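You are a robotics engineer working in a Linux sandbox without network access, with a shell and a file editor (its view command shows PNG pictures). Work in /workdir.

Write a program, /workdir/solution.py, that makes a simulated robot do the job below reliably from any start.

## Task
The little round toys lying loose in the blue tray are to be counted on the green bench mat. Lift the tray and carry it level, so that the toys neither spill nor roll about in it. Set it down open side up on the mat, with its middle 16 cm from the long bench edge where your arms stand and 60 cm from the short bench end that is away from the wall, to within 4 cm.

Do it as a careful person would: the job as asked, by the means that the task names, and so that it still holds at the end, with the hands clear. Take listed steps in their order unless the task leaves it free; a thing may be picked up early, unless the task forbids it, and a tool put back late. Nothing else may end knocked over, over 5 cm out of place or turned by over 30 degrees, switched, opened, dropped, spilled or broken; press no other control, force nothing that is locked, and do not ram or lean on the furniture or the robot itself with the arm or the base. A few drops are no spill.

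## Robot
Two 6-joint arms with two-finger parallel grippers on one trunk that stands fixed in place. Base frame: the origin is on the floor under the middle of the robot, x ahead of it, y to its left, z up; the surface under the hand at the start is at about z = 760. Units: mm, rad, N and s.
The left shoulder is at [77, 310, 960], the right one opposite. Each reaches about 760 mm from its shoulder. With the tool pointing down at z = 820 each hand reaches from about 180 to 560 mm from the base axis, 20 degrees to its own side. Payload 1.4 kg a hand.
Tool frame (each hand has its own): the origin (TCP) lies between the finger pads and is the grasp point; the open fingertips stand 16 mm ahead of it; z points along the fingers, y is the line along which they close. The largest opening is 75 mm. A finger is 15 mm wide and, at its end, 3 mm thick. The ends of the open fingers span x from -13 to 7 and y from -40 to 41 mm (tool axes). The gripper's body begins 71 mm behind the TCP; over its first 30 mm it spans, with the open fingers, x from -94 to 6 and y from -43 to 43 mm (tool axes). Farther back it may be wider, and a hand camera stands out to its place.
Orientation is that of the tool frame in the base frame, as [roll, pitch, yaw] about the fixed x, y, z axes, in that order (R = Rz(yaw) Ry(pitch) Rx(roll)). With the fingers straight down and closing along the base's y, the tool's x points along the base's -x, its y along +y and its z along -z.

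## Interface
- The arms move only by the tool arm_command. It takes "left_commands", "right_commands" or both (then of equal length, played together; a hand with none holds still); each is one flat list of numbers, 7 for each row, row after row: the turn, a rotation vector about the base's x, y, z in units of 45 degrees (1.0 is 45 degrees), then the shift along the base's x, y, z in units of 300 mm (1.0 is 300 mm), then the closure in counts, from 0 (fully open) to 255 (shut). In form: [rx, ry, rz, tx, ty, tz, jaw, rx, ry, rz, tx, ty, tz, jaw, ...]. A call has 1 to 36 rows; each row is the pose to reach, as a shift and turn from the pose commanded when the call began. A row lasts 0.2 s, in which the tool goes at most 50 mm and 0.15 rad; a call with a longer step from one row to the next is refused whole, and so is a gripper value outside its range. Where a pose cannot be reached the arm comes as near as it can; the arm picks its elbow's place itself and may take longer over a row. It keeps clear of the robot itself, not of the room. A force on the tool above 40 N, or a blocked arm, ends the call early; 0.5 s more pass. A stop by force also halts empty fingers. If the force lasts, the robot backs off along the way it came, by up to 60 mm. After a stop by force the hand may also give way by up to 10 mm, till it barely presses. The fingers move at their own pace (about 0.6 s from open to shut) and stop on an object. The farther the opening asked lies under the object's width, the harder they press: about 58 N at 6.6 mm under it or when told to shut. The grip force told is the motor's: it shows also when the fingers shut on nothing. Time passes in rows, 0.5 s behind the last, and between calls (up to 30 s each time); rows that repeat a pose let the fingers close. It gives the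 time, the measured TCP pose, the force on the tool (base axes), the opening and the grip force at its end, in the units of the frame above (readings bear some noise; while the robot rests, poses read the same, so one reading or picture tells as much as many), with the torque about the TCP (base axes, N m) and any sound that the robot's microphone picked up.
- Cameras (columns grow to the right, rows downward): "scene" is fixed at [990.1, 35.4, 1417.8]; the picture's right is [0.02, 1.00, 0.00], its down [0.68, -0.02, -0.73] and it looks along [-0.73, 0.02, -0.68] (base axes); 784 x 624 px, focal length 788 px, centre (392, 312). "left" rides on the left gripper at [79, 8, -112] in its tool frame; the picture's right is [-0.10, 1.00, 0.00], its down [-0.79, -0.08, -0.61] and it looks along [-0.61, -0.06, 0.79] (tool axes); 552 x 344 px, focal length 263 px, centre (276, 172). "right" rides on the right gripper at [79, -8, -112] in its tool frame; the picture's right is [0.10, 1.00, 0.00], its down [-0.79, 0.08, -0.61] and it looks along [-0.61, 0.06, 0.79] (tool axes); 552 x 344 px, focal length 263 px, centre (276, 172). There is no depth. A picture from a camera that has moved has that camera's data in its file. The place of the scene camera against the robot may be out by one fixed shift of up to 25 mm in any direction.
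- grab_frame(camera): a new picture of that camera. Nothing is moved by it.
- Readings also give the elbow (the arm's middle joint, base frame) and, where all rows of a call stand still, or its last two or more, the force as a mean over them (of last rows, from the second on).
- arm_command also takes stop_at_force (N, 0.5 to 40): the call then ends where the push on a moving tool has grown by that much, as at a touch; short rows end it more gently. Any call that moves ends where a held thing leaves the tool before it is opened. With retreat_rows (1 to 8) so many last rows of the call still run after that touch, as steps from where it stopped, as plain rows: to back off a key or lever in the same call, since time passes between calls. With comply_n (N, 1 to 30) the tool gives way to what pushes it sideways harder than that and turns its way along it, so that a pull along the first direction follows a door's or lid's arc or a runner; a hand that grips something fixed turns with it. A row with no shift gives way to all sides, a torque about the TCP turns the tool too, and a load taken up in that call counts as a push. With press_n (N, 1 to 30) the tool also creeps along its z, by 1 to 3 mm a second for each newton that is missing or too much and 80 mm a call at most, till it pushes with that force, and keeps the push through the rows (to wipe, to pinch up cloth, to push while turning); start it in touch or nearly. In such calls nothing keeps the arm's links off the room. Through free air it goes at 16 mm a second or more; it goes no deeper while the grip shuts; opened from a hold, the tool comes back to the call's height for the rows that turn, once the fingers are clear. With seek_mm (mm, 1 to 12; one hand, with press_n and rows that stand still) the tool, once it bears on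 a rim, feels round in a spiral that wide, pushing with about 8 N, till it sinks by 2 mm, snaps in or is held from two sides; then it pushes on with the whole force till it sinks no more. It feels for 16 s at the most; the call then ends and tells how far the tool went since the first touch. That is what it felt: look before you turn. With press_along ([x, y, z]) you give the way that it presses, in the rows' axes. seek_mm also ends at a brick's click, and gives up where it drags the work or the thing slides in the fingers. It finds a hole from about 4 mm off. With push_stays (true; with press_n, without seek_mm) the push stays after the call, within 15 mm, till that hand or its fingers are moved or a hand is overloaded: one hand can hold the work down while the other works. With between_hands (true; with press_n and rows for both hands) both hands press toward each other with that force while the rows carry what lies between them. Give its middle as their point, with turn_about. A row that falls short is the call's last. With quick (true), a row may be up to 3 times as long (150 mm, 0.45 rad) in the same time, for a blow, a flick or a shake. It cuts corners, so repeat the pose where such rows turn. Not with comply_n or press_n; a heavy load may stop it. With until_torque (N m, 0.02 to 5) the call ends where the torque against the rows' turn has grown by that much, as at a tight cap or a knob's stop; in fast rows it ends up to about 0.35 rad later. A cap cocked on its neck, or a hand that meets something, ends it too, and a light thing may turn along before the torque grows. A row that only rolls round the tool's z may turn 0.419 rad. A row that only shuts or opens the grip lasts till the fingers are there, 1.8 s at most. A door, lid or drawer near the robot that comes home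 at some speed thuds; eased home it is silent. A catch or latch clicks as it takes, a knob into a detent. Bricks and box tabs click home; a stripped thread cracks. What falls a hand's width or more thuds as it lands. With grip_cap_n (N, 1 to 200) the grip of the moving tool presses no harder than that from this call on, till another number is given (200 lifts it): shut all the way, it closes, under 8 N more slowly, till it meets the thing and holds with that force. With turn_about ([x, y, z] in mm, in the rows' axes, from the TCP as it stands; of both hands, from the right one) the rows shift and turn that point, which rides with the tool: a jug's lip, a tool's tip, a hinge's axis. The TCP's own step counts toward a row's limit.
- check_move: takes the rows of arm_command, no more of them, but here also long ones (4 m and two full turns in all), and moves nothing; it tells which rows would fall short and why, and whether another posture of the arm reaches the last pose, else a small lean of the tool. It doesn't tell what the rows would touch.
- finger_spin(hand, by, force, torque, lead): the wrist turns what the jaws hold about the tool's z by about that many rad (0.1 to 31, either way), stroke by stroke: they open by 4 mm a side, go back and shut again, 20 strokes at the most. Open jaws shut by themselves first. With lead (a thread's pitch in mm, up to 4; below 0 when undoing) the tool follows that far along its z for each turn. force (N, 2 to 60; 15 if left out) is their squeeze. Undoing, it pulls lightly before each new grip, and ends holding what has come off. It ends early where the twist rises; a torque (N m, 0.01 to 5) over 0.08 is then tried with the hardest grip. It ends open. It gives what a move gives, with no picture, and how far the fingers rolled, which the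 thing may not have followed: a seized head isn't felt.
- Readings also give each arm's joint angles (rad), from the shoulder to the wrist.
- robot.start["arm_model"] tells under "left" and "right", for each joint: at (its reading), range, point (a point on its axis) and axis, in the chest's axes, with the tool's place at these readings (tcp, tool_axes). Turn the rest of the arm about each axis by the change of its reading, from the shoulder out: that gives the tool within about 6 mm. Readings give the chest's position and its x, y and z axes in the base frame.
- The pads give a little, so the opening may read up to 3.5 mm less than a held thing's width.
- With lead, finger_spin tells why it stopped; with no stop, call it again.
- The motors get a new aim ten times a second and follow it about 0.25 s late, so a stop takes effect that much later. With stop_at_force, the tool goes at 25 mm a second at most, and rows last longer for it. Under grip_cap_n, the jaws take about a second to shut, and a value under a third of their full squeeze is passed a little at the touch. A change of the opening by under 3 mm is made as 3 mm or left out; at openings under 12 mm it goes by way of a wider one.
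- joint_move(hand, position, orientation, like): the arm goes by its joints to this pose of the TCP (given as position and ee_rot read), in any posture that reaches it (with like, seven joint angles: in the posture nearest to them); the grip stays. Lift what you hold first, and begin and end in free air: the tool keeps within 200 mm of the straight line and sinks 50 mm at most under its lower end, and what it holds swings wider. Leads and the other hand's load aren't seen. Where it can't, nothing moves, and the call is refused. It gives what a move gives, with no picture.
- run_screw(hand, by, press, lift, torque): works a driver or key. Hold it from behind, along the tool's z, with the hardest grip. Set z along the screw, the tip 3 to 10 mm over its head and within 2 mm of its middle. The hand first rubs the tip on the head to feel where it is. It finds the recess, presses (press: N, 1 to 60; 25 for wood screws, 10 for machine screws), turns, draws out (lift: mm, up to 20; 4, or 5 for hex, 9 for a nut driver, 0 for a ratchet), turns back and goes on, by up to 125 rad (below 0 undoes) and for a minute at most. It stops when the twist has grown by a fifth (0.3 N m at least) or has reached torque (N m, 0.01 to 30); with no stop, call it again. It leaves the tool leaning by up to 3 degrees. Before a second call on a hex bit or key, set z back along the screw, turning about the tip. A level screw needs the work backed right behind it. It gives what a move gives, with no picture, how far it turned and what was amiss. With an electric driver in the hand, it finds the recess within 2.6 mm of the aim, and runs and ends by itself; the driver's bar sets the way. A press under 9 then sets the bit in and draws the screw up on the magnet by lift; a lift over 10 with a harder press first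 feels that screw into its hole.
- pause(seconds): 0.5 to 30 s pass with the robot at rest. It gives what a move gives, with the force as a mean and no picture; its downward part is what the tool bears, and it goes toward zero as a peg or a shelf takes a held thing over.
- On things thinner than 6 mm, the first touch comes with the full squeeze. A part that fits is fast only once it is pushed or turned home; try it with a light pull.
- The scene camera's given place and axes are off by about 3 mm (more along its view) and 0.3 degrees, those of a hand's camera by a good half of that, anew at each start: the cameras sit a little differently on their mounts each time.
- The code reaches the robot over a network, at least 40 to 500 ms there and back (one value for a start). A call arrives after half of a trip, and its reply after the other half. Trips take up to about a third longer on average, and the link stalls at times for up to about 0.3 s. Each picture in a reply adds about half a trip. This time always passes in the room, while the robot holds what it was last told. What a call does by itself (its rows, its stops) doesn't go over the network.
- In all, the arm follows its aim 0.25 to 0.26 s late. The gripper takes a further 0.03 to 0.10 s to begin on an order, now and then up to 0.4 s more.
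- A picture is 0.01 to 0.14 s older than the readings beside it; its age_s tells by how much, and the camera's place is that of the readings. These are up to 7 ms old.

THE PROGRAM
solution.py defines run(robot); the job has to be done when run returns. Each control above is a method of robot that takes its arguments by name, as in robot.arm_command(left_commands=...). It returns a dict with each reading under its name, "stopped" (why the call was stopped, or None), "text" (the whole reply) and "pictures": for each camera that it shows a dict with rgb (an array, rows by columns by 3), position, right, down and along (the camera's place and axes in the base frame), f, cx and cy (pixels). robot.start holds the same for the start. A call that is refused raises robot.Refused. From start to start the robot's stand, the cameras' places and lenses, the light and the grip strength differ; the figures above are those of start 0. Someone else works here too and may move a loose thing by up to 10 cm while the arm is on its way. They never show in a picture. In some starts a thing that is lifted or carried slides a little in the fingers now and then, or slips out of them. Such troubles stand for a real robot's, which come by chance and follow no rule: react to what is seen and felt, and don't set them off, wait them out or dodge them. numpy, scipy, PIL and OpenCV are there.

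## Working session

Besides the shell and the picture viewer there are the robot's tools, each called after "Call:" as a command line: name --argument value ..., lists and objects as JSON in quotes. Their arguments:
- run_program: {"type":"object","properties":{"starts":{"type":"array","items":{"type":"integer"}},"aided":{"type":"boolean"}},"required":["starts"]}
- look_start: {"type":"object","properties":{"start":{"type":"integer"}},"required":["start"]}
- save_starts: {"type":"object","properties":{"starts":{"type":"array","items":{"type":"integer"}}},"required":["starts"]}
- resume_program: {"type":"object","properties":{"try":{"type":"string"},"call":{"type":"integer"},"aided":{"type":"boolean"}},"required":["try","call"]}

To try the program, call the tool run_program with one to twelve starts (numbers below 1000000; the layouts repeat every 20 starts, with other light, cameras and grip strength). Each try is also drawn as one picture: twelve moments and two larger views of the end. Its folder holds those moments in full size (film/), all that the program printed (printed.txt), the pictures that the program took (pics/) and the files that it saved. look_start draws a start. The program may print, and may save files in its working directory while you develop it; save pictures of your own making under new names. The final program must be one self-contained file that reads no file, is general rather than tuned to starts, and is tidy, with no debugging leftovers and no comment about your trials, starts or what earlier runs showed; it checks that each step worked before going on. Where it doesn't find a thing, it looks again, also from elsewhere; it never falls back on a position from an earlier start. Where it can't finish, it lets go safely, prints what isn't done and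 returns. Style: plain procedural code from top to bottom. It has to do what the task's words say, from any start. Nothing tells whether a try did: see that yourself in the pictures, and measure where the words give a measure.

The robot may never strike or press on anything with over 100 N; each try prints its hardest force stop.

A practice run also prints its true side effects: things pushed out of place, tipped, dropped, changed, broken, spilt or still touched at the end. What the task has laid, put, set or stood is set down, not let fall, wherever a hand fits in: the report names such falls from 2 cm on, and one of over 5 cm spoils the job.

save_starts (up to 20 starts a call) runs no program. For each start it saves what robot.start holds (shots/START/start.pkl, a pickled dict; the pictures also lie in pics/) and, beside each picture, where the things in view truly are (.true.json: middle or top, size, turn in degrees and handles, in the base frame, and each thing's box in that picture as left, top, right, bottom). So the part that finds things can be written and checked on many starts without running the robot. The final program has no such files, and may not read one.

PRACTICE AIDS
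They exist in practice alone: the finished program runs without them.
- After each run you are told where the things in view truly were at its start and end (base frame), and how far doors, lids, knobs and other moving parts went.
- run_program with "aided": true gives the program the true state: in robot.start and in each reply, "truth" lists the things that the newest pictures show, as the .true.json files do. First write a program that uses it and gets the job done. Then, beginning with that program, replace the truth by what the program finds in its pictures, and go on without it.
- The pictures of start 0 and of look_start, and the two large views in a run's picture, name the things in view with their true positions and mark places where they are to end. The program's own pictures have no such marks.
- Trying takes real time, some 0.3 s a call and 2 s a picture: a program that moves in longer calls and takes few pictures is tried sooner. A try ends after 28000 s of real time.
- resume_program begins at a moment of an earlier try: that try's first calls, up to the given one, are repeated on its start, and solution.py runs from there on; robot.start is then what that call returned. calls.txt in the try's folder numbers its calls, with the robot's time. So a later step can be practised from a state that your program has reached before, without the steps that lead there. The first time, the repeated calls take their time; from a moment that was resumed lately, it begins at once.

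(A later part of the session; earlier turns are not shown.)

Call:
run_program --starts '[0,13,7]' --aided true

```text
start 0: the program ran to its end; ended at 190 s after 102 calls; force stops 0; side effects: none; picture: runs/013_start0/film.png
truly, at the start (base frame, mm): parts tray middle [636.0, 99.0, 785.0], turned -45.0 degrees; bench top [594.0, -311.0, 760.0], turned -135.0 degrees; light pen plug middle [344.0, -343.0, 767.0], turned -45.0 degrees; light pen middle [305.0, -439.0, 767.0], turned -135.0 degrees; television mains cord middle [400.0, -501.0, 791.0]; television plug middle [675.0, -214.0, 857.0], turned -123.0 degrees; phono plug middle [489.0, -460.0, 765.0], turned 74.0 degrees; power meter middle [695.0, -183.0, 809.0], turned -123.0 degrees
truly, at the end (base frame, mm): parts tray middle [367.0, -157.0, 785.0], turned -62.0 degrees; bench top [594.0, -311.0, 760.0], turned -135.0 degrees; toy blob middle [370.0, -114.0, 777.0], turned -153.0 degrees; light pen cord middle [171.0, -535.0, 763.0]; toy blob middle [368.0, -202.0, 777.0], turned -152.0 degrees; light pen middle [305.0, -439.0, 767.0], turned -135.0 degrees; television remote seven key middle [327.0, -585.0, 779.0], slid to -0.0 (shut 0.0, open 1.0); television remote aspect key middle [310.0, -614.0, 779.0], slid to -0.0 (shut 0.0, open 1.0); television remote four key middle [334.0, -573.0, 779.0], slid to -0.0 (shut 0.0, open 1.0); television remote left key middle [302.0, -628.0, 779.0], slid to -0.0 (shut 0.0, open 1.0); television remote one key middle [342.0, -561.0, 779.0], slid to -0.0 (shut 0.0, open 1.0); television remote quieter key middle [293.0, -642.0, 779.0], slid to -0.0 (shut 0.0, open 1.0); television volume down key middle [201.0, -790.0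, 957.0], slid to -0.0 (shut 0.0, open 2.0); television volume up key middle [201.0, -792.0, 980.0], slid to -0.0 (shut 0.0, open 2.0); television remote menu key middle [285.0, -660.0, 779.0], slid to -0.0 (shut 0.0, open 1.0); television down key middle [201.0, -794.0, 1004.0], slid to -0.0 (shut 0.0, open 2.0)
truly, parts that move: meter reset key slides from 0 (shut) to 1 (open) mm: -0 at the start, -0 to -0 on the way, -0 at the end; meter mode key slides from 0 (shut) to 1 (open) mm: -0 at the start, -0 to -0 on the way, -0 at the end; television remote seven key slides from 0 (shut) to 1 (open) mm: -0 at the start, -0 to -0 on the way, -0 at the end; television remote aspect key slides from 0 (shut) to 1 (open) mm: -0 at the start, -0 to -0 on the way, -0 at the end; television remote four key slides from 0 (shut) to 1 (open) mm: -0 at the start, -0 to -0 on the way, -0 at the end; television remote left key slides from 0 (shut) to 1 (open) mm: -0 at the start, -0 to -0 on the way, -0 at the end; television remote quieter key slides from 0 (shut) to 1 (open) mm: -0 at the start, -0 to -0 on the way, -0 at the end; television volume up key slides from 0 (shut) to 2 (open) mm: -0 at the start, -0 to -0 on the way, -0 at the end
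The tray slid in the fingers and is set down for a new grip.
Done: the tray stands 2 mm from its place and the hands are clear.

start 13: the program ran to its end; ended at 111 s after 74 calls; force stops 0; side effects: none; picture: runs/013_start13/film.png
truly, at the start (base frame, mm): parts tray middle [601.0, 134.0, 785.0], turned -45.0 degrees; bench top [559.0, -276.0, 760.0], turned -135.0 degrees; light pen plug middle [309.0, -308.0, 767.0], turned -45.0 degrees; television plug middle [640.0, -179.0, 857.0], turned -123.0 degrees; light pen middle [269.0, -404.0, 767.0], turned -135.0 degrees; power meter middle [660.0, -148.0, 809.0], turned -123.0 degrees; meter reset key middle [680.0, -153.0, 840.0], slid to -0.0 (shut 0.0, open 1.0); meter mode key middle [693.0, -133.0, 840.0], slid to -0.0 (shut 0.0, open 1.0); toy blob middle [615.0, 92.0, 777.0], turned -135.0 degrees; phono plug middle [453.0, -425.0, 765.0], turned 74.0 degrees; television mains cord middle [364.0, -466.0, 791.0]; power adapter middle [708.0, -67.0, 811.0], turned -123.0 degrees; console reset button middle [544.0, -437.0, 831.0], slid to -0.0 (shut 0.0, open 3.0); toy blob middle [587.0, 177.0, 777.0], turned -135.0 degrees; console power switch middle [576.0, -438.0, 832.0], slid to 12.0 (shut 0.0, open 12.0); power board middle [721.0, -54.0, 777.0], turned -123.0 degrees
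truly, at the end (base frame, mm): parts tray middle [323.0, -112.0, 785.0], turned -65.0 degrees; bench top [559.0, -276.0, 760.0], turned -135.0 degrees; toy blob middle [325.0, -67.0, 777.0], turned -155.0 degrees; light pen cord middle [136.0, -499.0, 763.0]; toy blob middle [322.0, -157.0, 777.0], turned -155.0 degrees; light pen middle [269.0, -404.0, 767.0], turned -135.0 degrees; television volume up key middle [166.0, -757.0, 980.0], slid to -0.0 (shut 0.0, open 2.0); television remote aspect key middle [274.0, -579.0, 779.0], slid to -0.0 (shut 0.0, open 1.0); television remote seven key middle [292.0, -550.0, 779.0], slid to -0.0 (shut 0.0, open 1.0); television down key middle [166.0, -759.0, 1004.0], slid to -0.0 (shut 0.0, open 2.0); television remote left key middle [266.0, -593.0, 779.0], slid to -0.0 (shut 0.0, open 1.0); television remote quieter key middle [258.0, -606.0, 779.0], slid to -0.0 (shut 0.0, open 1.0); television remote menu key middle [249.0, -624.0, 779.0], slid to -0.0 (shut 0.0, open 1.0); television remote zero key middle [298.0, -569.0, 779.0], slid to -0.0 (shut 0.0, open 1.0); television remote up key middle [287.0, -587.0, 779.0], slid to -0.0 (shut 0.0, open 1.0); television remote eight key middle [305.0, -557.0, 779.0], slid to -0.0 (shut 0.0, open 1.0)
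truly, parts that move: meter reset key slides from 0 (shut) to 1 (open) mm: -0 at the start, -0 to -0 on the way, -0 at the end; meter mode key slides from 0 (shut) to 1 (open) mm: -0 at the start, -0 to -0 on the way, -0 at the end; console reset button slides from 0 (shut) to 3 (open) mm: -0 at the start, -0 to -0 on the way, -0 at the end; console power switch slides from 0 (shut) to 12 (open) mm: 12 at the start, 12 to 12 on the way, 12 at the end; television volume up key slides from 0 (shut) to 2 (open) mm: -0 at the start, -0 to -0 on the way, -0 at the end; television down key slides from 0 (shut) to 2 (open) mm: -0 at the start, -0 to -0 on the way, -0 at the end; television remote aspect key slides from 0 (shut) to 1 (open) mm: -0 at the start, -0 to -0 on the way, -0 at the end; television remote seven key slides from 0 (shut) to 1 (open) mm: -0 at the start, -0 to -0 on the way, -0 at the end
Done: the tray stands 14 mm from its place and the hands are clear.

start 7: the program ran to its end; ended at 126 s after 73 calls; force stops 0; side effects: none; picture: runs/013_start7/film.png
truly, at the start (base frame, mm): parts tray middle [566.0, 170.0, 785.0], turned -45.0 degrees; bench top [523.0, -240.0, 760.0], turned -135.0 degrees; light pen plug middle [274.0, -272.0, 767.0], turned -45.0 degrees; television plug middle [605.0, -143.0, 857.0], turned -123.0 degrees; light pen middle [234.0, -368.0, 767.0], turned -135.0 degrees; power meter middle [624.0, -113.0, 809.0], turned -123.0 degrees; meter reset key middle [644.0, -118.0, 840.0], slid to -0.0 (shut 0.0, open 1.0); phono plug middle [418.0, -389.0, 765.0], turned 74.0 degrees; television mains cord middle [329.0, -431.0, 791.0]; meter mode key middle [657.0, -98.0, 840.0], slid to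 -0.0 (shut 0.0, open 1.0); console reset button middle [508.0, -402.0, 831.0], slid to -0.0 (shut 0.0, open 3.0); console power switch middle [540.0, -403.0, 832.0], slid to 12.0 (shut 0.0, open 12.0); power adapter middle [673.0, -31.0, 811.0], turned -123.0 degrees; gamepad plug middle [627.0, -296.0, 791.0], turned 179.0 degrees; toy blob middle [580.0, 127.0, 777.0], turned -135.0 degrees; power board middle [685.0, -19.0, 777.0], turned -123.0 degrees
truly, at the end (base frame, mm): parts tray middle [308.0, -89.0, 785.0], turned -25.0 degrees; bench top [523.0, -240.0, 760.0], turned -135.0 degrees; toy blob middle [280.0, -55.0, 777.0], turned -115.0 degrees; light pen cord middle [100.0, -464.0, 763.0]; television up key middle [130.0, -725.0, 1027.0], slid to -0.0 (shut 0.0, open 2.0); television remote aspect key middle [239.0, -543.0, 779.0], slid to -0.0 (shut 0.0, open 1.0); television remote left key middle [231.0, -557.0, 779.0], slid to -0.0 (shut 0.0, open 1.0); television remote seven key middle [257.0, -514.0, 779.0], slid to -0.0 (shut 0.0, open 1.0); television remote quieter key middle [223.0, -571.0, 779.0], slid to -0.0 (shut 0.0, open 1.0); television remote four key middle [264.0, -502.0, 779.0], slid to -0.0 (shut 0.0, open 1.0); television remote menu key middle [214.0, -589.0, 779.0], slid to -0.0 (shut 0.0, open 1.0); television remote one key middle [271.0, -490.0, 779.0], slid to -0.0 (shut 0.0, open 1.0); toy blob middle [336.0, -125.0, 777.0], turned -115.0 degrees; light pen middle [234.0, -368.0, 767.0], turned -135.0 degrees; television remote up key middle [252.0, -551.0, 779.0], slid to -0.0 (shut 0.0, open 1.0); television remote zero key middle [262.0, -534.0, 779.0], slid to -0.0 (shut 0.0, open 1.0)
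truly, parts that move: meter reset key slides from 0 (shut) to 1 (open) mm: -0 at the start, -0 to -0 on the way, -0 at the end; meter mode key slides from 0 (shut) to 1 (open) mm: -0 at the start, -0 to -0 on the way, -0 at the end; console reset button slides from 0 (shut) to 3 (open) mm: -0 at the start, -0 to -0 on the way, -0 at the end; console power switch slides from 0 (shut) to 12 (open) mm: 12 at the start, 12 to 12 on the way, 12 at the end; television up key slides from 0 (shut) to 2 (open) mm: -0 at the start, -0 to -0 on the way, -0 at the end; television remote aspect key slides from 0 (shut) to 1 (open) mm: -0 at the start, -0 to -0 on the way, -0 at the end; television remote left key slides from 0 (shut) to 1 (open) mm: -0 at the start, -0 to -0 on the way, -0 at the end; television remote quieter key slides from 0 (shut) to 1 (open) mm: -0 at the start, -0 to -0 on the way, -0 at the end
Done: the tray stands 12 mm from its place and the hands are clear.
```

```bash
cd /workdir && python3 my/summ.py 013; grep -h "^plan\|!!" runs/013*/dbg.txt | cut -c1-200
```

```text
013_start0 calls 103 err 8 yaw -62.0 maxtilt 2.0 maxlift 34.0 plans 2 out [] slides [(48, 38.2)] toymoves [(48, 3, 0)] moved [] None 0
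013_start7 calls 74 err 18 yaw -25.0 maxtilt 1.0 maxlift 33.0 plans 1 out [] slides [] toymoves [] moved [] None 0
013_start13 calls 75 err 16 yaw -65.0 maxtilt 2.0 maxlift 34.0 plans 1 out [] slides [(63, -4.5), (65, 4.5)] toymoves [] moved [] None 0
plan cpu0.9 grip [-118.    41.8   25. ] head -45 lean 18 place [ 363.5 -160.9  759.3   28.7    0. ] shift [0. 0. 0.] room 44 toycells 206
plan cpu0.7 grip [-118.    41.8   25. ] head -46 lean 18 place [ 363.9 -160.6  759.3   27.8    0. ] shift [0. 0. 0.] room 44 toycells 154
plan cpu1.6 grip [-118.   -41.8   25. ] head -45 lean 25 place [ 327.1 -125.5  760.7   24.8    0. ] shift [0. 0. 0.] room 25 toycells 208
plan cpu2.9 grip [118.   41.8  25. ] head -45 lean 25 place [302.6 -91.1 760.9  64.9   0. ] shift [12.  0.  0.] room 17 toycells 202
```

```bash
cd /workdir && cat my/core.py my/dbg.py > solution.py
```

```text
(no output)
```

Call:
run_program --starts '[19,20,21,22,23,24,25,26,27,28,29,30]' --aided true

```text
start 19: the program ran to its end; ended at 118 s after 75 calls; force stops 0; side effects: none; picture: runs/014_start19/film.png
truly, at the start (base frame, mm): parts tray middle [601.0, 134.0, 785.0], turned -45.0 degrees; bench top [559.0, -276.0, 760.0], turned -135.0 degrees; light pen plug middle [309.0, -308.0, 767.0], turned -45.0 degrees; toy blob middle [587.0, 177.0, 777.0], turned -135.0 degrees; toy blob middle [615.0, 92.0, 777.0], turned -135.0 degrees; light pen middle [270.0, -404.0, 767.0], turned -135.0 degrees; television plug middle [640.0, -178.0, 857.0], turned -123.0 degrees; power meter middle [660.0, -148.0, 809.0], turned -123.0 degrees; television mains cord middle [364.0, -466.0, 791.0]; phono plug middle [453.0, -425.0, 765.0], turned 74.0 degrees; meter reset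 key middle [680.0, -153.0, 840.0], slid to -0.0 (shut 0.0, open 1.0); meter mode key middle [693.0, -133.0, 840.0], slid to -0.0 (shut 0.0, open 1.0); console reset button middle [544.0, -437.0, 831.0], slid to -0.0 (shut 0.0, open 3.0); power adapter middle [708.0, -66.0, 811.0], turned -123.0 degrees; console power switch middle [576.0, -438.0, 832.0], slid to 12.0 (shut 0.0, open 12.0); gamepad plug middle [663.0, -331.0, 791.0], turned 179.0 degrees
truly, at the end (base frame, mm): parts tray middle [323.0, -124.0, 785.0], turned -49.0 degrees; bench top [559.0, -276.0, 760.0], turned -135.0 degrees; toy blob middle [312.0, -81.0, 777.0], turned -139.0 degrees; light pen cord middle [136.0, -499.0, 763.0]; toy blob middle [334.0, -168.0, 777.0], turned -139.0 degrees; light pen middle [270.0, -404.0, 767.0], turned -135.0 degrees; television remote aspect key middle [275.0, -579.0, 779.0], slid to -0.0 (shut 0.0, open 1.0); television remote seven key middle [292.0, -550.0, 779.0], slid to -0.0 (shut 0.0, open 1.0); television remote left key middle [266.0, -593.0, 779.0], slid to -0.0 (shut 0.0, open 1.0); television volume up key middle [166.0, -757.0, 980.0], slid to -0.0 (shut 0.0, open 2.0); television remote four key middle [299.0, -538.0, 779.0], slid to -0.0 (shut 0.0, open 1.0); television remote quieter key middle [258.0, -606.0, 779.0], slid to -0.0 (shut 0.0, open 1.0); television down key middle [166.0, -759.0, 1004.0], slid to -0.0 (shut 0.0, open 2.0); television remote menu key middle [249.0, -624.0, 779.0], slid to -0.0 (shut 0.0, open 1.0); television remote zero key middle [298.0, -569.0, 779.0], slid to -0.0 (shut 0.0, open 1.0); television remote up key middle [287.0, -587.0, 779.0], slid to -0.0 (shut 0.0, open 1.0)
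truly, parts that move: meter reset key slides from 0 (shut) to 1 (open) mm: -0 at the start, -0 to -0 on the way, -0 at the end; meter mode key slides from 0 (shut) to 1 (open) mm: -0 at the start, -0 to -0 on the way, -0 at the end; console reset button slides from 0 (shut) to 3 (open) mm: -0 at the start, -0 to -0 on the way, -0 at the end; console power switch slides from 0 (shut) to 12 (open) mm: 12 at the start, 12 to 12 on the way, 12 at the end; television remote aspect key slides from 0 (shut) to 1 (open) mm: -0 at the start, -0 to -0 on the way, -0 at the end; television remote seven key slides from 0 (shut) to 1 (open) mm: -0 at the start, -0 to -0 on the way, -0 at the end; television remote left key slides from 0 (shut) to 1 (open) mm: -0 at the start, -0 to -0 on the way, -0 at the end; television down key slides from 0 (shut) to 2 (open) mm: -0 at the start, -0 to -0 on the way, -0 at the end
Done: the tray stands 3 mm from its place and the hands are clear.

start 20: the program ran to its end; ended at 132 s after 73 calls; force stops 0; side effects: none; picture: runs/014_start20/film.png
truly, at the start (base frame, mm): parts tray middle [636.0, 99.0, 785.0], turned -45.0 degrees; bench top [594.0, -311.0, 760.0], turned -135.0 degrees; light pen plug middle [344.0, -343.0, 767.0], turned -45.0 degrees; light pen middle [305.0, -439.0, 767.0], turned -135.0 degrees; television mains cord middle [400.0, -501.0, 791.0]; television plug middle [675.0, -214.0, 857.0], turned -123.0 degrees; phono plug middle [489.0, -460.0, 765.0], turned 74.0 degrees; power meter middle [695.0, -183.0, 809.0], turned -123.0 degrees
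truly, at the end (base frame, mm): parts tray middle [361.0, -160.0, 785.0], turned -49.0 degrees; bench top [594.0, -311.0, 760.0], turned -135.0 degrees; toy blob middle [349.0, -117.0, 777.0], turned -139.0 degrees; light pen cord middle [171.0, -535.0, 763.0]; toy blob middle [371.0, -203.0, 777.0], turned -139.0 degrees; light pen middle [305.0, -439.0, 767.0], turned -135.0 degrees; television remote seven key middle [327.0, -585.0, 779.0], slid to -0.0 (shut 0.0, open 1.0); television remote aspect key middle [310.0, -614.0, 779.0], slid to -0.0 (shut 0.0, open 1.0); television remote four key middle [334.0, -573.0, 779.0], slid to -0.0 (shut 0.0, open 1.0); television remote left key middle [302.0, -628.0, 779.0], slid to -0.0 (shut 0.0, open 1.0); television remote one key middle [342.0, -561.0, 779.0], slid to -0.0 (shut 0.0, open 1.0); television remote quieter key middle [293.0, -642.0, 779.0], slid to -0.0 (shut 0.0, open 1.0); television volume down key middle [201.0, -790.0, 957.0], slid to -0.0 (shut 0.0, open 2.0); television volume up key middle [201.0, -792.0, 980.0], slid to -0.0 (shut 0.0, open 2.0); television remote menu key middle [285.0, -660.0, 779.0], slid to -0.0 (shut 0.0, open 1.0); television down key middle [201.0, -794.0, 1004.0], slid to -0.0 (shut 0.0, open 2.0)
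truly, parts that move: meter reset key slides from 0 (shut) to 1 (open) mm: -0 at the start, -0 to -0 on the way, -0 at the end; meter mode key slides from 0 (shut) to 1 (open) mm: -0 at the start, -0 to -0 on the way, -0 at the end; console reset button slides from 0 (shut) to 3 (open) mm: -0 at the start, -0 to -0 on the way, -0 at the end; console power switch slides from 0 (shut) to 12 (open) mm: 12 at the start, 12 to 12 on the way, 12 at the end; television remote seven key slides from 0 (shut) to 1 (open) mm: -0 at the start, -0 to -0 on the way, -0 at the end; television remote aspect key slides from 0 (shut) to 1 (open) mm: -0 at the start, -0 to -0 on the way, -0 at the end; television remote four key slides from 0 (shut) to 1 (open) mm: -0 at the start, -0 to -0 on the way, -0 at the end; television remote left key slides from 0 (shut) to 1 (open) mm: -0 at the start, -0 to -0 on the way, -0 at the end
Done: the tray stands 5 mm from its place and the hands are clear.

start 21: the program ran to its end; ended at 121 s after 73 calls; force stops 0; side effects: none; picture: runs/014_start21/film.png
truly, at the start (base frame, mm): parts tray middle [566.0, 170.0, 785.0], turned -45.0 degrees; bench top [523.0, -240.0, 760.0], turned -135.0 degrees; light pen plug middle [274.0, -272.0, 767.0], turned -45.0 degrees; television plug middle [605.0, -143.0, 857.0], turned -123.0 degrees; light pen middle [234.0, -368.0, 767.0], turned -135.0 degrees; power meter middle [624.0, -113.0, 809.0], turned -123.0 degrees; meter reset key middle [644.0, -118.0, 840.0], slid to -0.0 (shut 0.0, open 1.0); phono plug middle [418.0, -389.0, 765.0], turned 74.0 degrees; television mains cord middle [329.0, -431.0, 791.0]; meter mode key middle [657.0, -98.0, 840.0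], slid to -0.0 (shut 0.0, open 1.0); console reset button middle [508.0, -402.0, 831.0], slid to -0.0 (shut 0.0, open 3.0); console power switch middle [540.0, -403.0, 832.0], slid to 12.0 (shut 0.0, open 12.0); power adapter middle [673.0, -31.0, 811.0], turned -123.0 degrees; toy blob middle [580.0, 127.0, 777.0], turned -135.0 degrees; gamepad plug middle [627.0, -296.0, 791.0], turned 179.0 degrees; power board middle [685.0, -19.0, 777.0], turned -123.0 degrees
truly, at the end (base frame, mm): parts tray middle [303.0, -86.0, 785.0], turned -85.0 degrees; bench top [523.0, -240.0, 760.0], turned -135.0 degrees; light pen cord middle [100.0, -464.0, 763.0]; toy blob middle [319.0, -45.0, 777.0], turned -175.0 degrees; television down key middle [130.0, -723.0, 1004.0], slid to -0.0 (shut 0.0, open 2.0); toy blob middle [286.0, -128.0, 777.0], turned -175.0 degrees; television remote aspect key middle [239.0, -543.0, 779.0], slid to -0.0 (shut 0.0, open 1.0); television remote left key middle [231.0, -557.0, 779.0], slid to -0.0 (shut 0.0, open 1.0); television remote quieter key middle [223.0, -571.0, 779.0], slid to -0.0 (shut 0.0, open 1.0); television remote menu key middle [214.0, -589.0, 779.0], slid to -0.0 (shut 0.0, open 1.0); light pen middle [234.0, -368.0, 767.0], turned -135.0 degrees; television remote up key middle [252.0, -551.0, 779.0], slid to -0.0 (shut 0.0, open 1.0); television remote zero key middle [262.0, -534.0, 779.0], slid to -0.0 (shut 0.0, open 1.0); television remote down key middle [235.0, -579.0, 779.0], slid to -0.0 (shut 0.0, open 1.0); television remote two key middle [284.0, -498.0, 779.0], slid to -0.0 (shut 0.0, open 1.0); television remote middle [258.0, -541.0, 769.0], turned -31.0 degrees
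truly, parts that move: meter reset key slides from 0 (shut) to 1 (open) mm: -0 at the start, -0 to -0 on the way, -0 at the end; meter mode key slides from 0 (shut) to 1 (open) mm: -0 at the start, -0 to -0 on the way, -0 at the end; console reset button slides from 0 (shut) to 3 (open) mm: -0 at the start, -0 to -0 on the way, -0 at the end; console power switch slides from 0 (shut) to 12 (open) mm: 12 at the start, 12 to 12 on the way, 12 at the end; television up key slides from 0 (shut) to 2 (open) mm: -0 at the start, -0 to -0 on the way, -0 at the end; television remote aspect key slides from 0 (shut) to 1 (open) mm: -0 at the start, -0 to -0 on the way, -0 at the end; television remote left key slides from 0 (shut) to 1 (open) mm: -0 at the start, -0 to -0 on the way, -0 at the end; television remote quieter key slides from 0 (shut) to 1 (open) mm: -0 at the start, -0 to -0 on the way, -0 at the end
Done: the tray stands 16 mm from its place and the hands are clear.

start 22: the program ran to its end; ended at 191 s after 104 calls; force stops 0; side effects: none; picture: runs/014_start22/film.png
truly, at the start (base frame, mm): parts tray middle [601.0, 134.0, 785.0], turned -45.0 degrees; bench top [559.0, -276.0, 760.0], turned -135.0 degrees; light pen plug middle [309.0, -308.0, 767.0], turned -45.0 degrees; toy blob middle [587.0, 177.0, 777.0], turned -135.0 degrees; light pen middle [269.0, -404.0, 767.0], turned -135.0 degrees; toy blob middle [615.0, 92.0, 777.0], turned -135.0 degrees; television plug middle [640.0, -179.0, 857.0], turned -123.0 degrees; television mains cord middle [364.0, -466.0, 791.0]; phono plug middle [453.0, -425.0, 765.0], turned 74.0 degrees; power meter middle [660.0, -148.0, 809.0], turned -123.0 degrees; meter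 reset key middle [680.0, -153.0, 840.0], slid to -0.0 (shut 0.0, open 1.0); console reset button middle [544.0, -437.0, 831.0], slid to -0.0 (shut 0.0, open 3.0); meter mode key middle [693.0, -133.0, 840.0], slid to -0.0 (shut 0.0, open 1.0)
truly, at the end (base frame, mm): parts tray middle [327.0, -127.0, 785.0], turned -50.0 degrees; bench top [559.0, -276.0, 760.0], turned -135.0 degrees; toy blob middle [317.0, -86.0, 777.0], turned -140.0 degrees; light pen cord middle [136.0, -499.0, 763.0]; toy blob middle [337.0, -170.0, 777.0], turned -139.0 degrees; light pen middle [269.0, -404.0, 767.0], turned -135.0 degrees; television volume up key middle [166.0, -757.0, 980.0], slid to -0.0 (shut 0.0, open 2.0); television remote aspect key middle [274.0, -579.0, 779.0], slid to -0.0 (shut 0.0, open 1.0); television remote seven key middle [292.0, -550.0, 779.0], slid to -0.0 (shut 0.0, open 1.0); television remote left key middle [266.0, -593.0, 779.0], slid to -0.0 (shut 0.0, open 1.0); television down key middle [166.0, -759.0, 1004.0], slid to -0.0 (shut 0.0, open 2.0); television remote quieter key middle [258.0, -606.0, 779.0], slid to -0.0 (shut 0.0, open 1.0); television remote menu key middle [249.0, -624.0, 779.0], slid to -0.0 (shut 0.0, open 1.0); television remote up key middle [287.0, -587.0, 779.0], slid to -0.0 (shut 0.0, open 1.0); television remote zero key middle [298.0, -569.0, 779.0], slid to -0.0 (shut 0.0, open 1.0); television remote eight key middle [305.0, -557.0, 779.0], slid to -0.0 (shut 0.0, open 1.0)
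truly, parts that move: meter reset key slides from 0 (shut) to 1 (open) mm: -0 at the start, -0 to -0 on the way, -0 at the end; console reset button slides from 0 (shut) to 3 (open) mm: -0 at the start, -0 to -0 on the way, -0 at the end; meter mode key slides from 0 (shut) to 1 (open) mm: -0 at the start, -0 to -0 on the way, -0 at the end; console power switch slides from 0 (shut) to 12 (open) mm: 12 at the start, 12 to 12 on the way, 12 at the end; television down key slides from 0 (shut) to 2 (open) mm: -0 at the start, -0 to -0 on the way, -0 at the end; television up key slides from 0 (shut) to 2 (open) mm: -0 at the start, -0 to -0 on the way, -0 at the end; television remote aspect key slides from 0 (shut) to 1 (open) mm: -0 at the start, -0 to -0 on the way, -0 at the end; television remote seven key slides from 0 (shut) to 1 (open) mm: -0 at the start, -0 to -0 on the way, -0 at the end
The tray slid in the fingers and is set down for a new grip.
Done: the tray stands 2 mm from its place and the hands are clear.

start 23: the program ran to its end; ended at 151 s after 73 calls; force stops 0; side effects: none; picture: runs/014_start23/film.png
truly, at the start (base frame, mm): parts tray middle [636.0, 99.0, 785.0], turned -45.0 degrees; bench top [594.0, -311.0, 760.0], turned -135.0 degrees; light pen plug middle [344.0, -343.0, 767.0], turned -45.0 degrees; light pen middle [305.0, -439.0, 767.0], turned -135.0 degrees; television mains cord middle [400.0, -501.0, 791.0]; television plug middle [675.0, -214.0, 857.0], turned -123.0 degrees; phono plug middle [489.0, -460.0, 765.0], turned 74.0 degrees; power meter middle [695.0, -183.0, 809.0], turned -123.0 degrees; meter reset key middle [715.0, -188.0, 840.0], slid to -0.0 (shut 0.0, open 1.0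); meter mode key middle [728.0, -168.0, 840.0], slid to -0.0 (shut 0.0, open 1.0); light pen cord middle [171.0, -535.0, 763.0]; black lead middle [477.0, -571.0, 762.0]; power adapter middle [743.0, -102.0, 811.0], turned -123.0 degrees
truly, at the end (base frame, mm): parts tray middle [365.0, -160.0, 785.0], turned -49.0 degrees; bench top [594.0, -311.0, 760.0], turned -135.0 degrees; toy blob middle [353.0, -117.0, 777.0], turned -139.0 degrees; light pen cord middle [171.0, -535.0, 763.0]; toy blob middle [375.0, -203.0, 777.0], turned -139.0 degrees; light pen middle [305.0, -439.0, 767.0], turned -135.0 degrees; television remote seven key middle [327.0, -585.0, 779.0], slid to -0.0 (shut 0.0, open 1.0); television remote four key middle [334.0, -573.0, 779.0], slid to -0.0 (shut 0.0, open 1.0); television remote aspect key middle [310.0, -614.0, 779.0], slid to -0.0 (shut 0.0, open 1.0); television remote one key middle [342.0, -561.0, 779.0], slid to -0.0 (shut 0.0, open 1.0); television remote left key middle [302.0, -628.0, 779.0], slid to -0.0 (shut 0.0, open 1.0); television remote quieter key middle [293.0, -642.0, 779.0], slid to -0.0 (shut 0.0, open 1.0); television volume down key middle [201.0, -790.0, 957.0], slid to -0.0 (shut 0.0, open 2.0); television volume up key middle [201.0, -792.0, 980.0], slid to -0.0 (shut 0.0, open 2.0); television remote menu key middle [285.0, -660.0, 779.0], slid to -0.0 (shut 0.0, open 1.0); television down key middle [201.0, -794.0, 1004.0], slid to -0.0 (shut 0.0, open 2.0)
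truly, parts that move: meter reset key slides from 0 (shut) to 1 (open) mm: -0 at the start, -0 to -0 on the way, -0 at the end; meter mode key slides from 0 (shut) to 1 (open) mm: -0 at the start, -0 to -0 on the way, -0 at the end; television remote seven key slides from 0 (shut) to 1 (open) mm: -0 at the start, -0 to -0 on the way, -0 at the end; television remote four key slides from 0 (shut) to 1 (open) mm: -0 at the start, -0 to -0 on the way, -0 at the end; television remote aspect key slides from 0 (shut) to 1 (open) mm: -0 at the start, -0 to -0 on the way, -0 at the end; television remote left key slides from 0 (shut) to 1 (open) mm: -0 at the start, -0 to -0 on the way, -0 at the end; television remote quieter key slides from 0 (shut) to 1 (open) mm: -0 at the start, -0 to -0 on the way, -0 at the end; television volume up key slides from 0 (shut) to 2 (open) mm: -0 at the start, -0 to -0 on the way, -0 at the end
Done: the tray stands 1 mm from its place and the hands are clear.

start 24: the program ran to its end; ended at 115 s after 73 calls; force stops 0; side effects: none; picture: runs/014_start24/film.png
truly, at the start (base frame, mm): parts tray middle [566.0, 170.0, 785.0], turned -45.0 degrees; bench top [523.0, -240.0, 760.0], turned -135.0 degrees; light pen plug middle [274.0, -272.0, 767.0], turned -45.0 degrees; television plug middle [605.0, -143.0, 857.0], turned -123.0 degrees; power meter middle [624.0, -112.0, 809.0], turned -123.0 degrees; light pen middle [234.0, -368.0, 767.0], turned -135.0 degrees; meter reset key middle [644.0, -118.0, 840.0], slid to -0.0 (shut 0.0, open 1.0); meter mode key middle [657.0, -98.0, 840.0], slid to -0.0 (shut 0.0, open 1.0); phono plug middle [418.0, -389.0, 765.0], turned 74.0 degrees; television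 mains cord middle [329.0, -430.0, 791.0]; console reset button middle [508.0, -402.0, 831.0], slid to -0.0 (shut 0.0, open 3.0); power adapter middle [673.0, -31.0, 811.0], turned -123.0 degrees; toy blob middle [580.0, 127.0, 777.0], turned -135.0 degrees; console power switch middle [540.0, -403.0, 832.0], slid to 12.0 (shut 0.0, open 12.0); gamepad plug middle [627.0, -296.0, 791.0], turned 179.0 degrees; power board middle [685.0, -19.0, 777.0], turned -123.0 degrees
truly, at the end (base frame, mm): parts tray middle [302.0, -88.0, 785.0], turned -85.0 degrees; bench top [523.0, -240.0, 760.0], turned -135.0 degrees; light pen cord middle [100.0, -464.0, 763.0]; toy blob middle [318.0, -47.0, 777.0], turned -175.0 degrees; television down key middle [130.0, -723.0, 1004.0], slid to -0.0 (shut 0.0, open 2.0); toy blob middle [286.0, -130.0, 777.0], turned -175.0 degrees; television remote aspect key middle [239.0, -543.0, 779.0], slid to -0.0 (shut 0.0, open 1.0); television remote left key middle [231.0, -557.0, 779.0], slid to -0.0 (shut 0.0, open 1.0); television remote quieter key middle [223.0, -571.0, 779.0], slid to -0.0 (shut 0.0, open 1.0); television remote seven key middle [257.0, -514.0, 779.0], slid to -0.0 (shut 0.0, open 1.0); television remote four key middle [264.0, -502.0, 779.0], slid to -0.0 (shut 0.0, open 1.0); television remote menu key middle [214.0, -589.0, 779.0], slid to -0.0 (shut 0.0, open 1.0); television remote up key middle [252.0, -551.0, 779.0], slid to -0.0 (shut 0.0, open 1.0); television remote zero key middle [262.0, -534.0, 779.0], slid to -0.0 (shut 0.0, open 1.0); light pen middle [234.0, -368.0, 767.0], turned -135.0 degrees; television remote down key middle [236.0, -579.0, 779.0], slid to -0.0 (shut 0.0, open 1.0)
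truly, parts that move: meter reset key slides from 0 (shut) to 1 (open) mm: -0 at the start, -0 to -0 on the way, -0 at the end; meter mode key slides from 0 (shut) to 1 (open) mm: -0 at the start, -0 to -0 on the way, -0 at the end; console reset button slides from 0 (shut) to 3 (open) mm: -0 at the start, -0 to -0 on the way, -0 at the end; console power switch slides from 0 (shut) to 12 (open) mm: 12 at the start, 12 to 12 on the way, 12 at the end; television remote power key slides from 0 (shut) to 1 (open) mm: -0 at the start, -0 to -0 on the way, -0 at the end; television remote one key slides from 0 (shut) to 1 (open) mm: -0 at the start, -0 to -0 on the way, -0 at the end; television remote source key slides from 0 (shut) to 1 (open) mm: -0 at the start, -0 to -0 on the way, -0 at the end; television remote two key slides from 0 (shut) to 1 (open) mm: -0 at the start, -0 to -0 on the way, -0 at the end
Done: the tray stands 15 mm from its place and the hands are clear.

start 25: the program ran to its end; ended at 149 s after 75 calls; force stops 0; side effects: none; picture: runs/014_start25/film.png
truly, at the start (base frame, mm): parts tray middle [601.0, 134.0, 785.0], turned -45.0 degrees; bench top [559.0, -276.0, 760.0], turned -135.0 degrees; light pen plug middle [309.0, -308.0, 767.0], turned -45.0 degrees; light pen middle [269.0, -404.0, 767.0], turned -135.0 degrees; television plug middle [640.0, -179.0, 857.0], turned -123.0 degrees; television mains cord middle [364.0, -466.0, 791.0]; phono plug middle [453.0, -425.0, 765.0], turned 74.0 degrees; console reset button middle [544.0, -437.0, 831.0], slid to -0.0 (shut 0.0, open 3.0); power meter middle [660.0, -148.0, 809.0], turned -123.0 degrees; meter reset key middle [680.0, -153.0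, 840.0], slid to -0.0 (shut 0.0, open 1.0); console power switch middle [576.0, -438.0, 832.0], slid to 12.0 (shut 0.0, open 12.0); meter mode key middle [693.0, -133.0, 840.0], slid to -0.0 (shut 0.0, open 1.0); gamepad plug middle [663.0, -331.0, 791.0], turned 179.0 degrees; power adapter middle [708.0, -67.0, 811.0], turned -123.0 degrees; black lead middle [441.0, -536.0, 762.0]; game cartridge middle [615.0, -477.0, 828.0], turned 179.0 degrees
truly, at the end (base frame, mm): parts tray middle [327.0, -128.0, 785.0], turned -53.0 degrees; bench top [559.0, -276.0, 760.0], turned -135.0 degrees; light pen cord middle [136.0, -499.0, 763.0]; toy blob middle [319.0, -84.0, 777.0], turned -143.0 degrees; toy blob middle [335.0, -172.0, 777.0], turned -142.0 degrees; light pen middle [269.0, -404.0, 767.0], turned -135.0 degrees; television volume up key middle [166.0, -757.0, 980.0], slid to -0.0 (shut 0.0, open 2.0); television down key middle [166.0, -759.0, 1004.0], slid to -0.0 (shut 0.0, open 2.0); television remote aspect key middle [274.0, -579.0, 779.0], slid to -0.0 (shut 0.0, open 1.0); television remote left key middle [266.0, -593.0, 779.0], slid to -0.0 (shut 0.0, open 1.0); television remote seven key middle [292.0, -550.0, 779.0], slid to -0.0 (shut 0.0, open 1.0); television remote quieter key middle [258.0, -606.0, 779.0], slid to -0.0 (shut 0.0, open 1.0); television remote menu key middle [249.0, -624.0, 779.0], slid to -0.0 (shut 0.0, open 1.0); television remote up key middle [287.0, -587.0, 779.0], slid to -0.0 (shut 0.0, open 1.0); television remote zero key middle [298.0, -569.0, 779.0], slid to -0.0 (shut 0.0, open 1.0); television remote eight key middle [305.0, -557.0, 779.0], slid to -0.0 (shut 0.0, open 1.0)
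truly, parts that move: console reset button slides from 0 (shut) to 3 (open) mm: -0 at the start, -0 to -0 on the way, -0 at the end; meter reset key slides from 0 (shut) to 1 (open) mm: -0 at the start, -0 to -0 on the way, -0 at the end; console power switch slides from 0 (shut) to 12 (open) mm: 12 at the start, 12 to 12 on the way, 12 at the end; meter mode key slides from 0 (shut) to 1 (open) mm: -0 at the start, -0 to -0 on the way, -0 at the end; television volume up key slides from 0 (shut) to 2 (open) mm: -0 at the start, -0 to -0 on the way, -0 at the end; television down key slides from 0 (shut) to 2 (open) mm: -0 at the start, -0 to -0 on the way, -0 at the end; television remote aspect key slides from 0 (shut) to 1 (open) mm: -0 at the start, -0 to -0 on the way, -0 at the end; television remote left key slides from 0 (shut) to 1 (open) mm: -0 at the start, -0 to -0 on the way, -0 at the end
Done: the tray stands 2 mm from its place and the hands are clear.

start 26: the program ran to its end; ended at 123 s after 73 calls; force stops 0; side effects: none; picture: runs/014_start26/film.png
truly, at the start (base frame, mm): parts tray middle [636.0, 99.0, 785.0], turned -45.0 degrees; bench top [594.0, -311.0, 760.0], turned -135.0 degrees; light pen plug middle [344.0, -343.0, 767.0], turned -45.0 degrees; toy blob middle [622.0, 142.0, 777.0], turned -135.0 degrees; light pen middle [305.0, -439.0, 767.0], turned -135.0 degrees; toy blob middle [651.0, 57.0, 777.0], turned -135.0 degrees; television plug middle [675.0, -214.0, 857.0], turned -123.0 degrees; television mains cord middle [400.0, -501.0, 791.0]; power meter middle [695.0, -183.0, 809.0], turned -123.0 degrees
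truly, at the end (base frame, mm): parts tray middle [364.0, -161.0, 785.0], turned -49.0 degrees; bench top [594.0, -311.0, 760.0], turned -135.0 degrees; toy blob middle [353.0, -118.0, 777.0], turned -139.0 degrees; light pen cord middle [171.0, -535.0, 763.0]; toy blob middle [375.0, -204.0, 777.0], turned -139.0 degrees; light pen middle [305.0, -439.0, 767.0], turned -135.0 degrees; television remote seven key middle [327.0, -585.0, 779.0], slid to -0.0 (shut 0.0, open 1.0); television remote four key middle [335.0, -573.0, 779.0], slid to -0.0 (shut 0.0, open 1.0); television remote aspect key middle [310.0, -614.0, 779.0], slid to -0.0 (shut 0.0, open 1.0); television remote one key middle [342.0, -561.0, 779.0], slid to -0.0 (shut 0.0, open 1.0); television remote left key middle [302.0, -628.0, 779.0], slid to -0.0 (shut 0.0, open 1.0); television remote quieter key middle [293.0, -642.0, 779.0], slid to -0.0 (shut 0.0, open 1.0); television remote power key middle [351.0, -549.0, 779.0], slid to -0.0 (shut 0.0, open 1.0); television remote menu key middle [285.0, -660.0, 779.0], slid to -0.0 (shut 0.0, open 1.0); television volume down key middle [201.0, -790.0, 957.0], slid to -0.0 (shut 0.0, open 2.0); television volume up key middle [201.0, -792.0, 980.0], slid to -0.0 (shut 0.0, open 2.0)
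truly, parts that move: meter reset key slides from 0 (shut) to 1 (open) mm: -0 at the start, -0 to -0 on the way, -0 at the end; meter mode key slides from 0 (shut) to 1 (open) mm: -0 at the start, -0 to -0 on the way, -0 at the end; television remote power key slides from 0 (shut) to 1 (open) mm: -0 at the start, -0 to -0 on the way, -0 at the end; television remote one key slides from 0 (shut) to 1 (open) mm: -0 at the start, -0 to -0 on the way, -0 at the end; television remote two key slides from 0 (shut) to 1 (open) mm: -0 at the start, -0 to -0 on the way, -0 at the end; television remote source key slides from 0 (shut) to 1 (open) mm: -0 at the start, -0 to -0 on the way, -0 at the end; television remote three key slides from 0 (shut) to 1 (open) mm: -0 at the start, -0 to -0 on the way, -0 at the end; television remote nine key slides from 0 (shut) to 1 (open) mm: -0 at the start, -0 to -0 on the way, -0 at the end
Done: the tray stands 1 mm from its place and the hands are clear.

start 27: the program ran to its end; ended at 118 s after 73 calls; force stops 0; side effects: none; picture: runs/014_start27/film.png
truly, at the start (base frame, mm): parts tray middle [566.0, 170.0, 785.0], turned -45.0 degrees; bench top [523.0, -240.0, 760.0], turned -135.0 degrees; light pen plug middle [274.0, -272.0, 767.0], turned -45.0 degrees; toy blob middle [552.0, 212.0, 777.0], turned -135.0 degrees; toy blob middle [580.0, 127.0, 777.0], turned -135.0 degrees; television plug middle [605.0, -143.0, 857.0], turned -123.0 degrees; light pen middle [234.0, -368.0, 767.0], turned -135.0 degrees; power meter middle [624.0, -113.0, 809.0], turned -123.0 degrees; meter reset key middle [644.0, -118.0, 840.0], slid to -0.0 (shut 0.0, open 1.0); phono plug middle [418.0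, -389.0, 765.0], turned 74.0 degrees; meter mode key middle [657.0, -98.0, 840.0], slid to -0.0 (shut 0.0, open 1.0); television mains cord middle [329.0, -431.0, 791.0]; console reset button middle [508.0, -402.0, 831.0], slid to -0.0 (shut 0.0, open 3.0); console power switch middle [540.0, -403.0, 832.0], slid to 12.0 (shut 0.0, open 12.0); power adapter middle [673.0, -31.0, 811.0], turned -123.0 degrees; gamepad plug middle [627.0, -296.0, 791.0], turned 179.0 degrees
truly, at the end (base frame, mm): parts tray middle [307.0, -87.0, 785.0], turned -81.0 degrees; bench top [523.0, -240.0, 760.0], turned -135.0 degrees; light pen cord middle [100.0, -464.0, 763.0]; toy blob middle [320.0, -44.0, 777.0], turned -171.0 degrees; television down key middle [130.0, -723.0, 1004.0], slid to -0.0 (shut 0.0, open 2.0); toy blob middle [293.0, -129.0, 777.0], turned -171.0 degrees; television up key middle [130.0, -725.0, 1027.0], slid to -0.0 (shut 0.0, open 2.0); television remote aspect key middle [239.0, -543.0, 779.0], slid to -0.0 (shut 0.0, open 1.0); television remote left key middle [231.0, -557.0, 779.0], slid to -0.0 (shut 0.0, open 1.0); television remote seven key middle [257.0, -514.0, 779.0], slid to -0.0 (shut 0.0, open 1.0); television remote quieter key middle [223.0, -571.0, 779.0], slid to -0.0 (shut 0.0, open 1.0); television remote four key middle [264.0, -502.0, 779.0], slid to -0.0 (shut 0.0, open 1.0); television remote menu key middle [214.0, -589.0, 779.0], slid to -0.0 (shut 0.0, open 1.0); television remote one key middle [271.0, -490.0, 779.0], slid to -0.0 (shut 0.0, open 1.0); light pen middle [234.0, -368.0, 767.0], turned -135.0 degrees; television remote up key middle [252.0, -551.0, 779.0], slid to -0.0 (shut 0.0, open 1.0)
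truly, parts that move: meter reset key slides from 0 (shut) to 1 (open) mm: -0 at the start, -0 to -0 on the way, -0 at the end; meter mode key slides from 0 (shut) to 1 (open) mm: -0 at the start, -0 to -0 on the way, -0 at the end; console reset button slides from 0 (shut) to 3 (open) mm: -0 at the start, -0 to -0 on the way, -0 at the end; console power switch slides from 0 (shut) to 12 (open) mm: 12 at the start, 12 to 12 on the way, 12 at the end; television remote power key slides from 0 (shut) to 1 (open) mm: -0 at the start, -0 to -0 on the way, -0 at the end; television remote one key slides from 0 (shut) to 1 (open) mm: -0 at the start, -0 to -0 on the way, -0 at the end; television remote source key slides from 0 (shut) to 1 (open) mm: -0 at the start, -0 to -0 on the way, -0 at the end; television remote two key slides from 0 (shut) to 1 (open) mm: -0 at the start, -0 to -0 on the way, -0 at the end
Done: the tray stands 16 mm from its place and the hands are clear.

start 28: the program ran to its end; ended at 117 s after 74 calls; force stops 0; side effects: none; picture: runs/014_start28/film.png
truly, at the start (base frame, mm): parts tray middle [601.0, 134.0, 785.0], turned -45.0 degrees; bench top [559.0, -276.0, 760.0], turned -135.0 degrees; light pen plug middle [309.0, -308.0, 767.0], turned -45.0 degrees; toy blob middle [587.0, 177.0, 777.0], turned -135.0 degrees; light pen middle [269.0, -404.0, 767.0], turned -135.0 degrees; television plug middle [640.0, -179.0, 857.0], turned -123.0 degrees; phono plug middle [453.0, -425.0, 765.0], turned 74.0 degrees; television mains cord middle [364.0, -466.0, 791.0]; toy blob middle [615.0, 92.0, 777.0], turned -135.0 degrees; console reset button middle [544.0, -437.0, 831.0], slid to -0.0 (shut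 0.0, open 3.0); power meter middle [660.0, -148.0, 809.0], turned -123.0 degrees; meter reset key middle [680.0, -153.0, 840.0], slid to -0.0 (shut 0.0, open 1.0); console power switch middle [576.0, -438.0, 832.0], slid to 12.0 (shut 0.0, open 12.0); meter mode key middle [693.0, -133.0, 840.0], slid to -0.0 (shut 0.0, open 1.0); gamepad plug middle [663.0, -331.0, 791.0], turned 179.0 degrees; power adapter middle [708.0, -67.0, 811.0], turned -123.0 degrees
truly, at the end (base frame, mm): parts tray middle [325.0, -124.0, 785.0], turned -49.0 degrees; bench top [559.0, -276.0, 760.0], turned -135.0 degrees; toy blob middle [313.0, -80.0, 777.0], turned -139.0 degrees; light pen cord middle [136.0, -499.0, 763.0]; toy blob middle [336.0, -167.0, 777.0], turned -139.0 degrees; light pen middle [269.0, -404.0, 767.0], turned -135.0 degrees; television remote aspect key middle [274.0, -579.0, 779.0], slid to -0.0 (shut 0.0, open 1.0); television remote seven key middle [292.0, -550.0, 779.0], slid to -0.0 (shut 0.0, open 1.0); television remote left key middle [266.0, -593.0, 779.0], slid to -0.0 (shut 0.0, open 1.0); television volume up key middle [166.0, -757.0, 980.0], slid to -0.0 (shut 0.0, open 2.0); television volume down key middle [166.0, -755.0, 957.0], slid to -0.0 (shut 0.0, open 2.0); television remote four key middle [299.0, -538.0, 779.0], slid to -0.0 (shut 0.0, open 1.0); television remote quieter key middle [258.0, -606.0, 779.0], slid to -0.0 (shut 0.0, open 1.0); television down key middle [166.0, -759.0, 1004.0], slid to -0.0 (shut 0.0, open 2.0); television remote menu key middle [249.0, -624.0, 779.0], slid to -0.0 (shut 0.0, open 1.0); television remote zero key middle [298.0, -569.0, 779.0], slid to -0.0 (shut 0.0, open 1.0)
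truly, parts that move: console reset button slides from 0 (shut) to 3 (open) mm: -0 at the start, -0 to -0 on the way, -0 at the end; meter reset key slides from 0 (shut) to 1 (open) mm: -0 at the start, -0 to -0 on the way, -0 at the end; console power switch slides from 0 (shut) to 12 (open) mm: 12 at the start, 12 to 12 on the way, 12 at the end; meter mode key slides from 0 (shut) to 1 (open) mm: -0 at the start, -0 to -0 on the way, -0 at the end; television volume up key slides from 0 (shut) to 2 (open) mm: -0 at the start, -0 to -0 on the way, -0 at the end; television remote aspect key slides from 0 (shut) to 1 (open) mm: -0 at the start, -0 to -0 on the way, -0 at the end; television remote seven key slides from 0 (shut) to 1 (open) mm: -0 at the start, -0 to -0 on the way, -0 at the end; television down key slides from 0 (shut) to 2 (open) mm: -0 at the start, -0 to -0 on the way, -0 at the end
Done: the tray stands 3 mm from its place and the hands are clear.

start 29: the program ran to its end; ended at 143 s after 73 calls; force stops 0; side effects: none; picture: runs/014_start29/film.png
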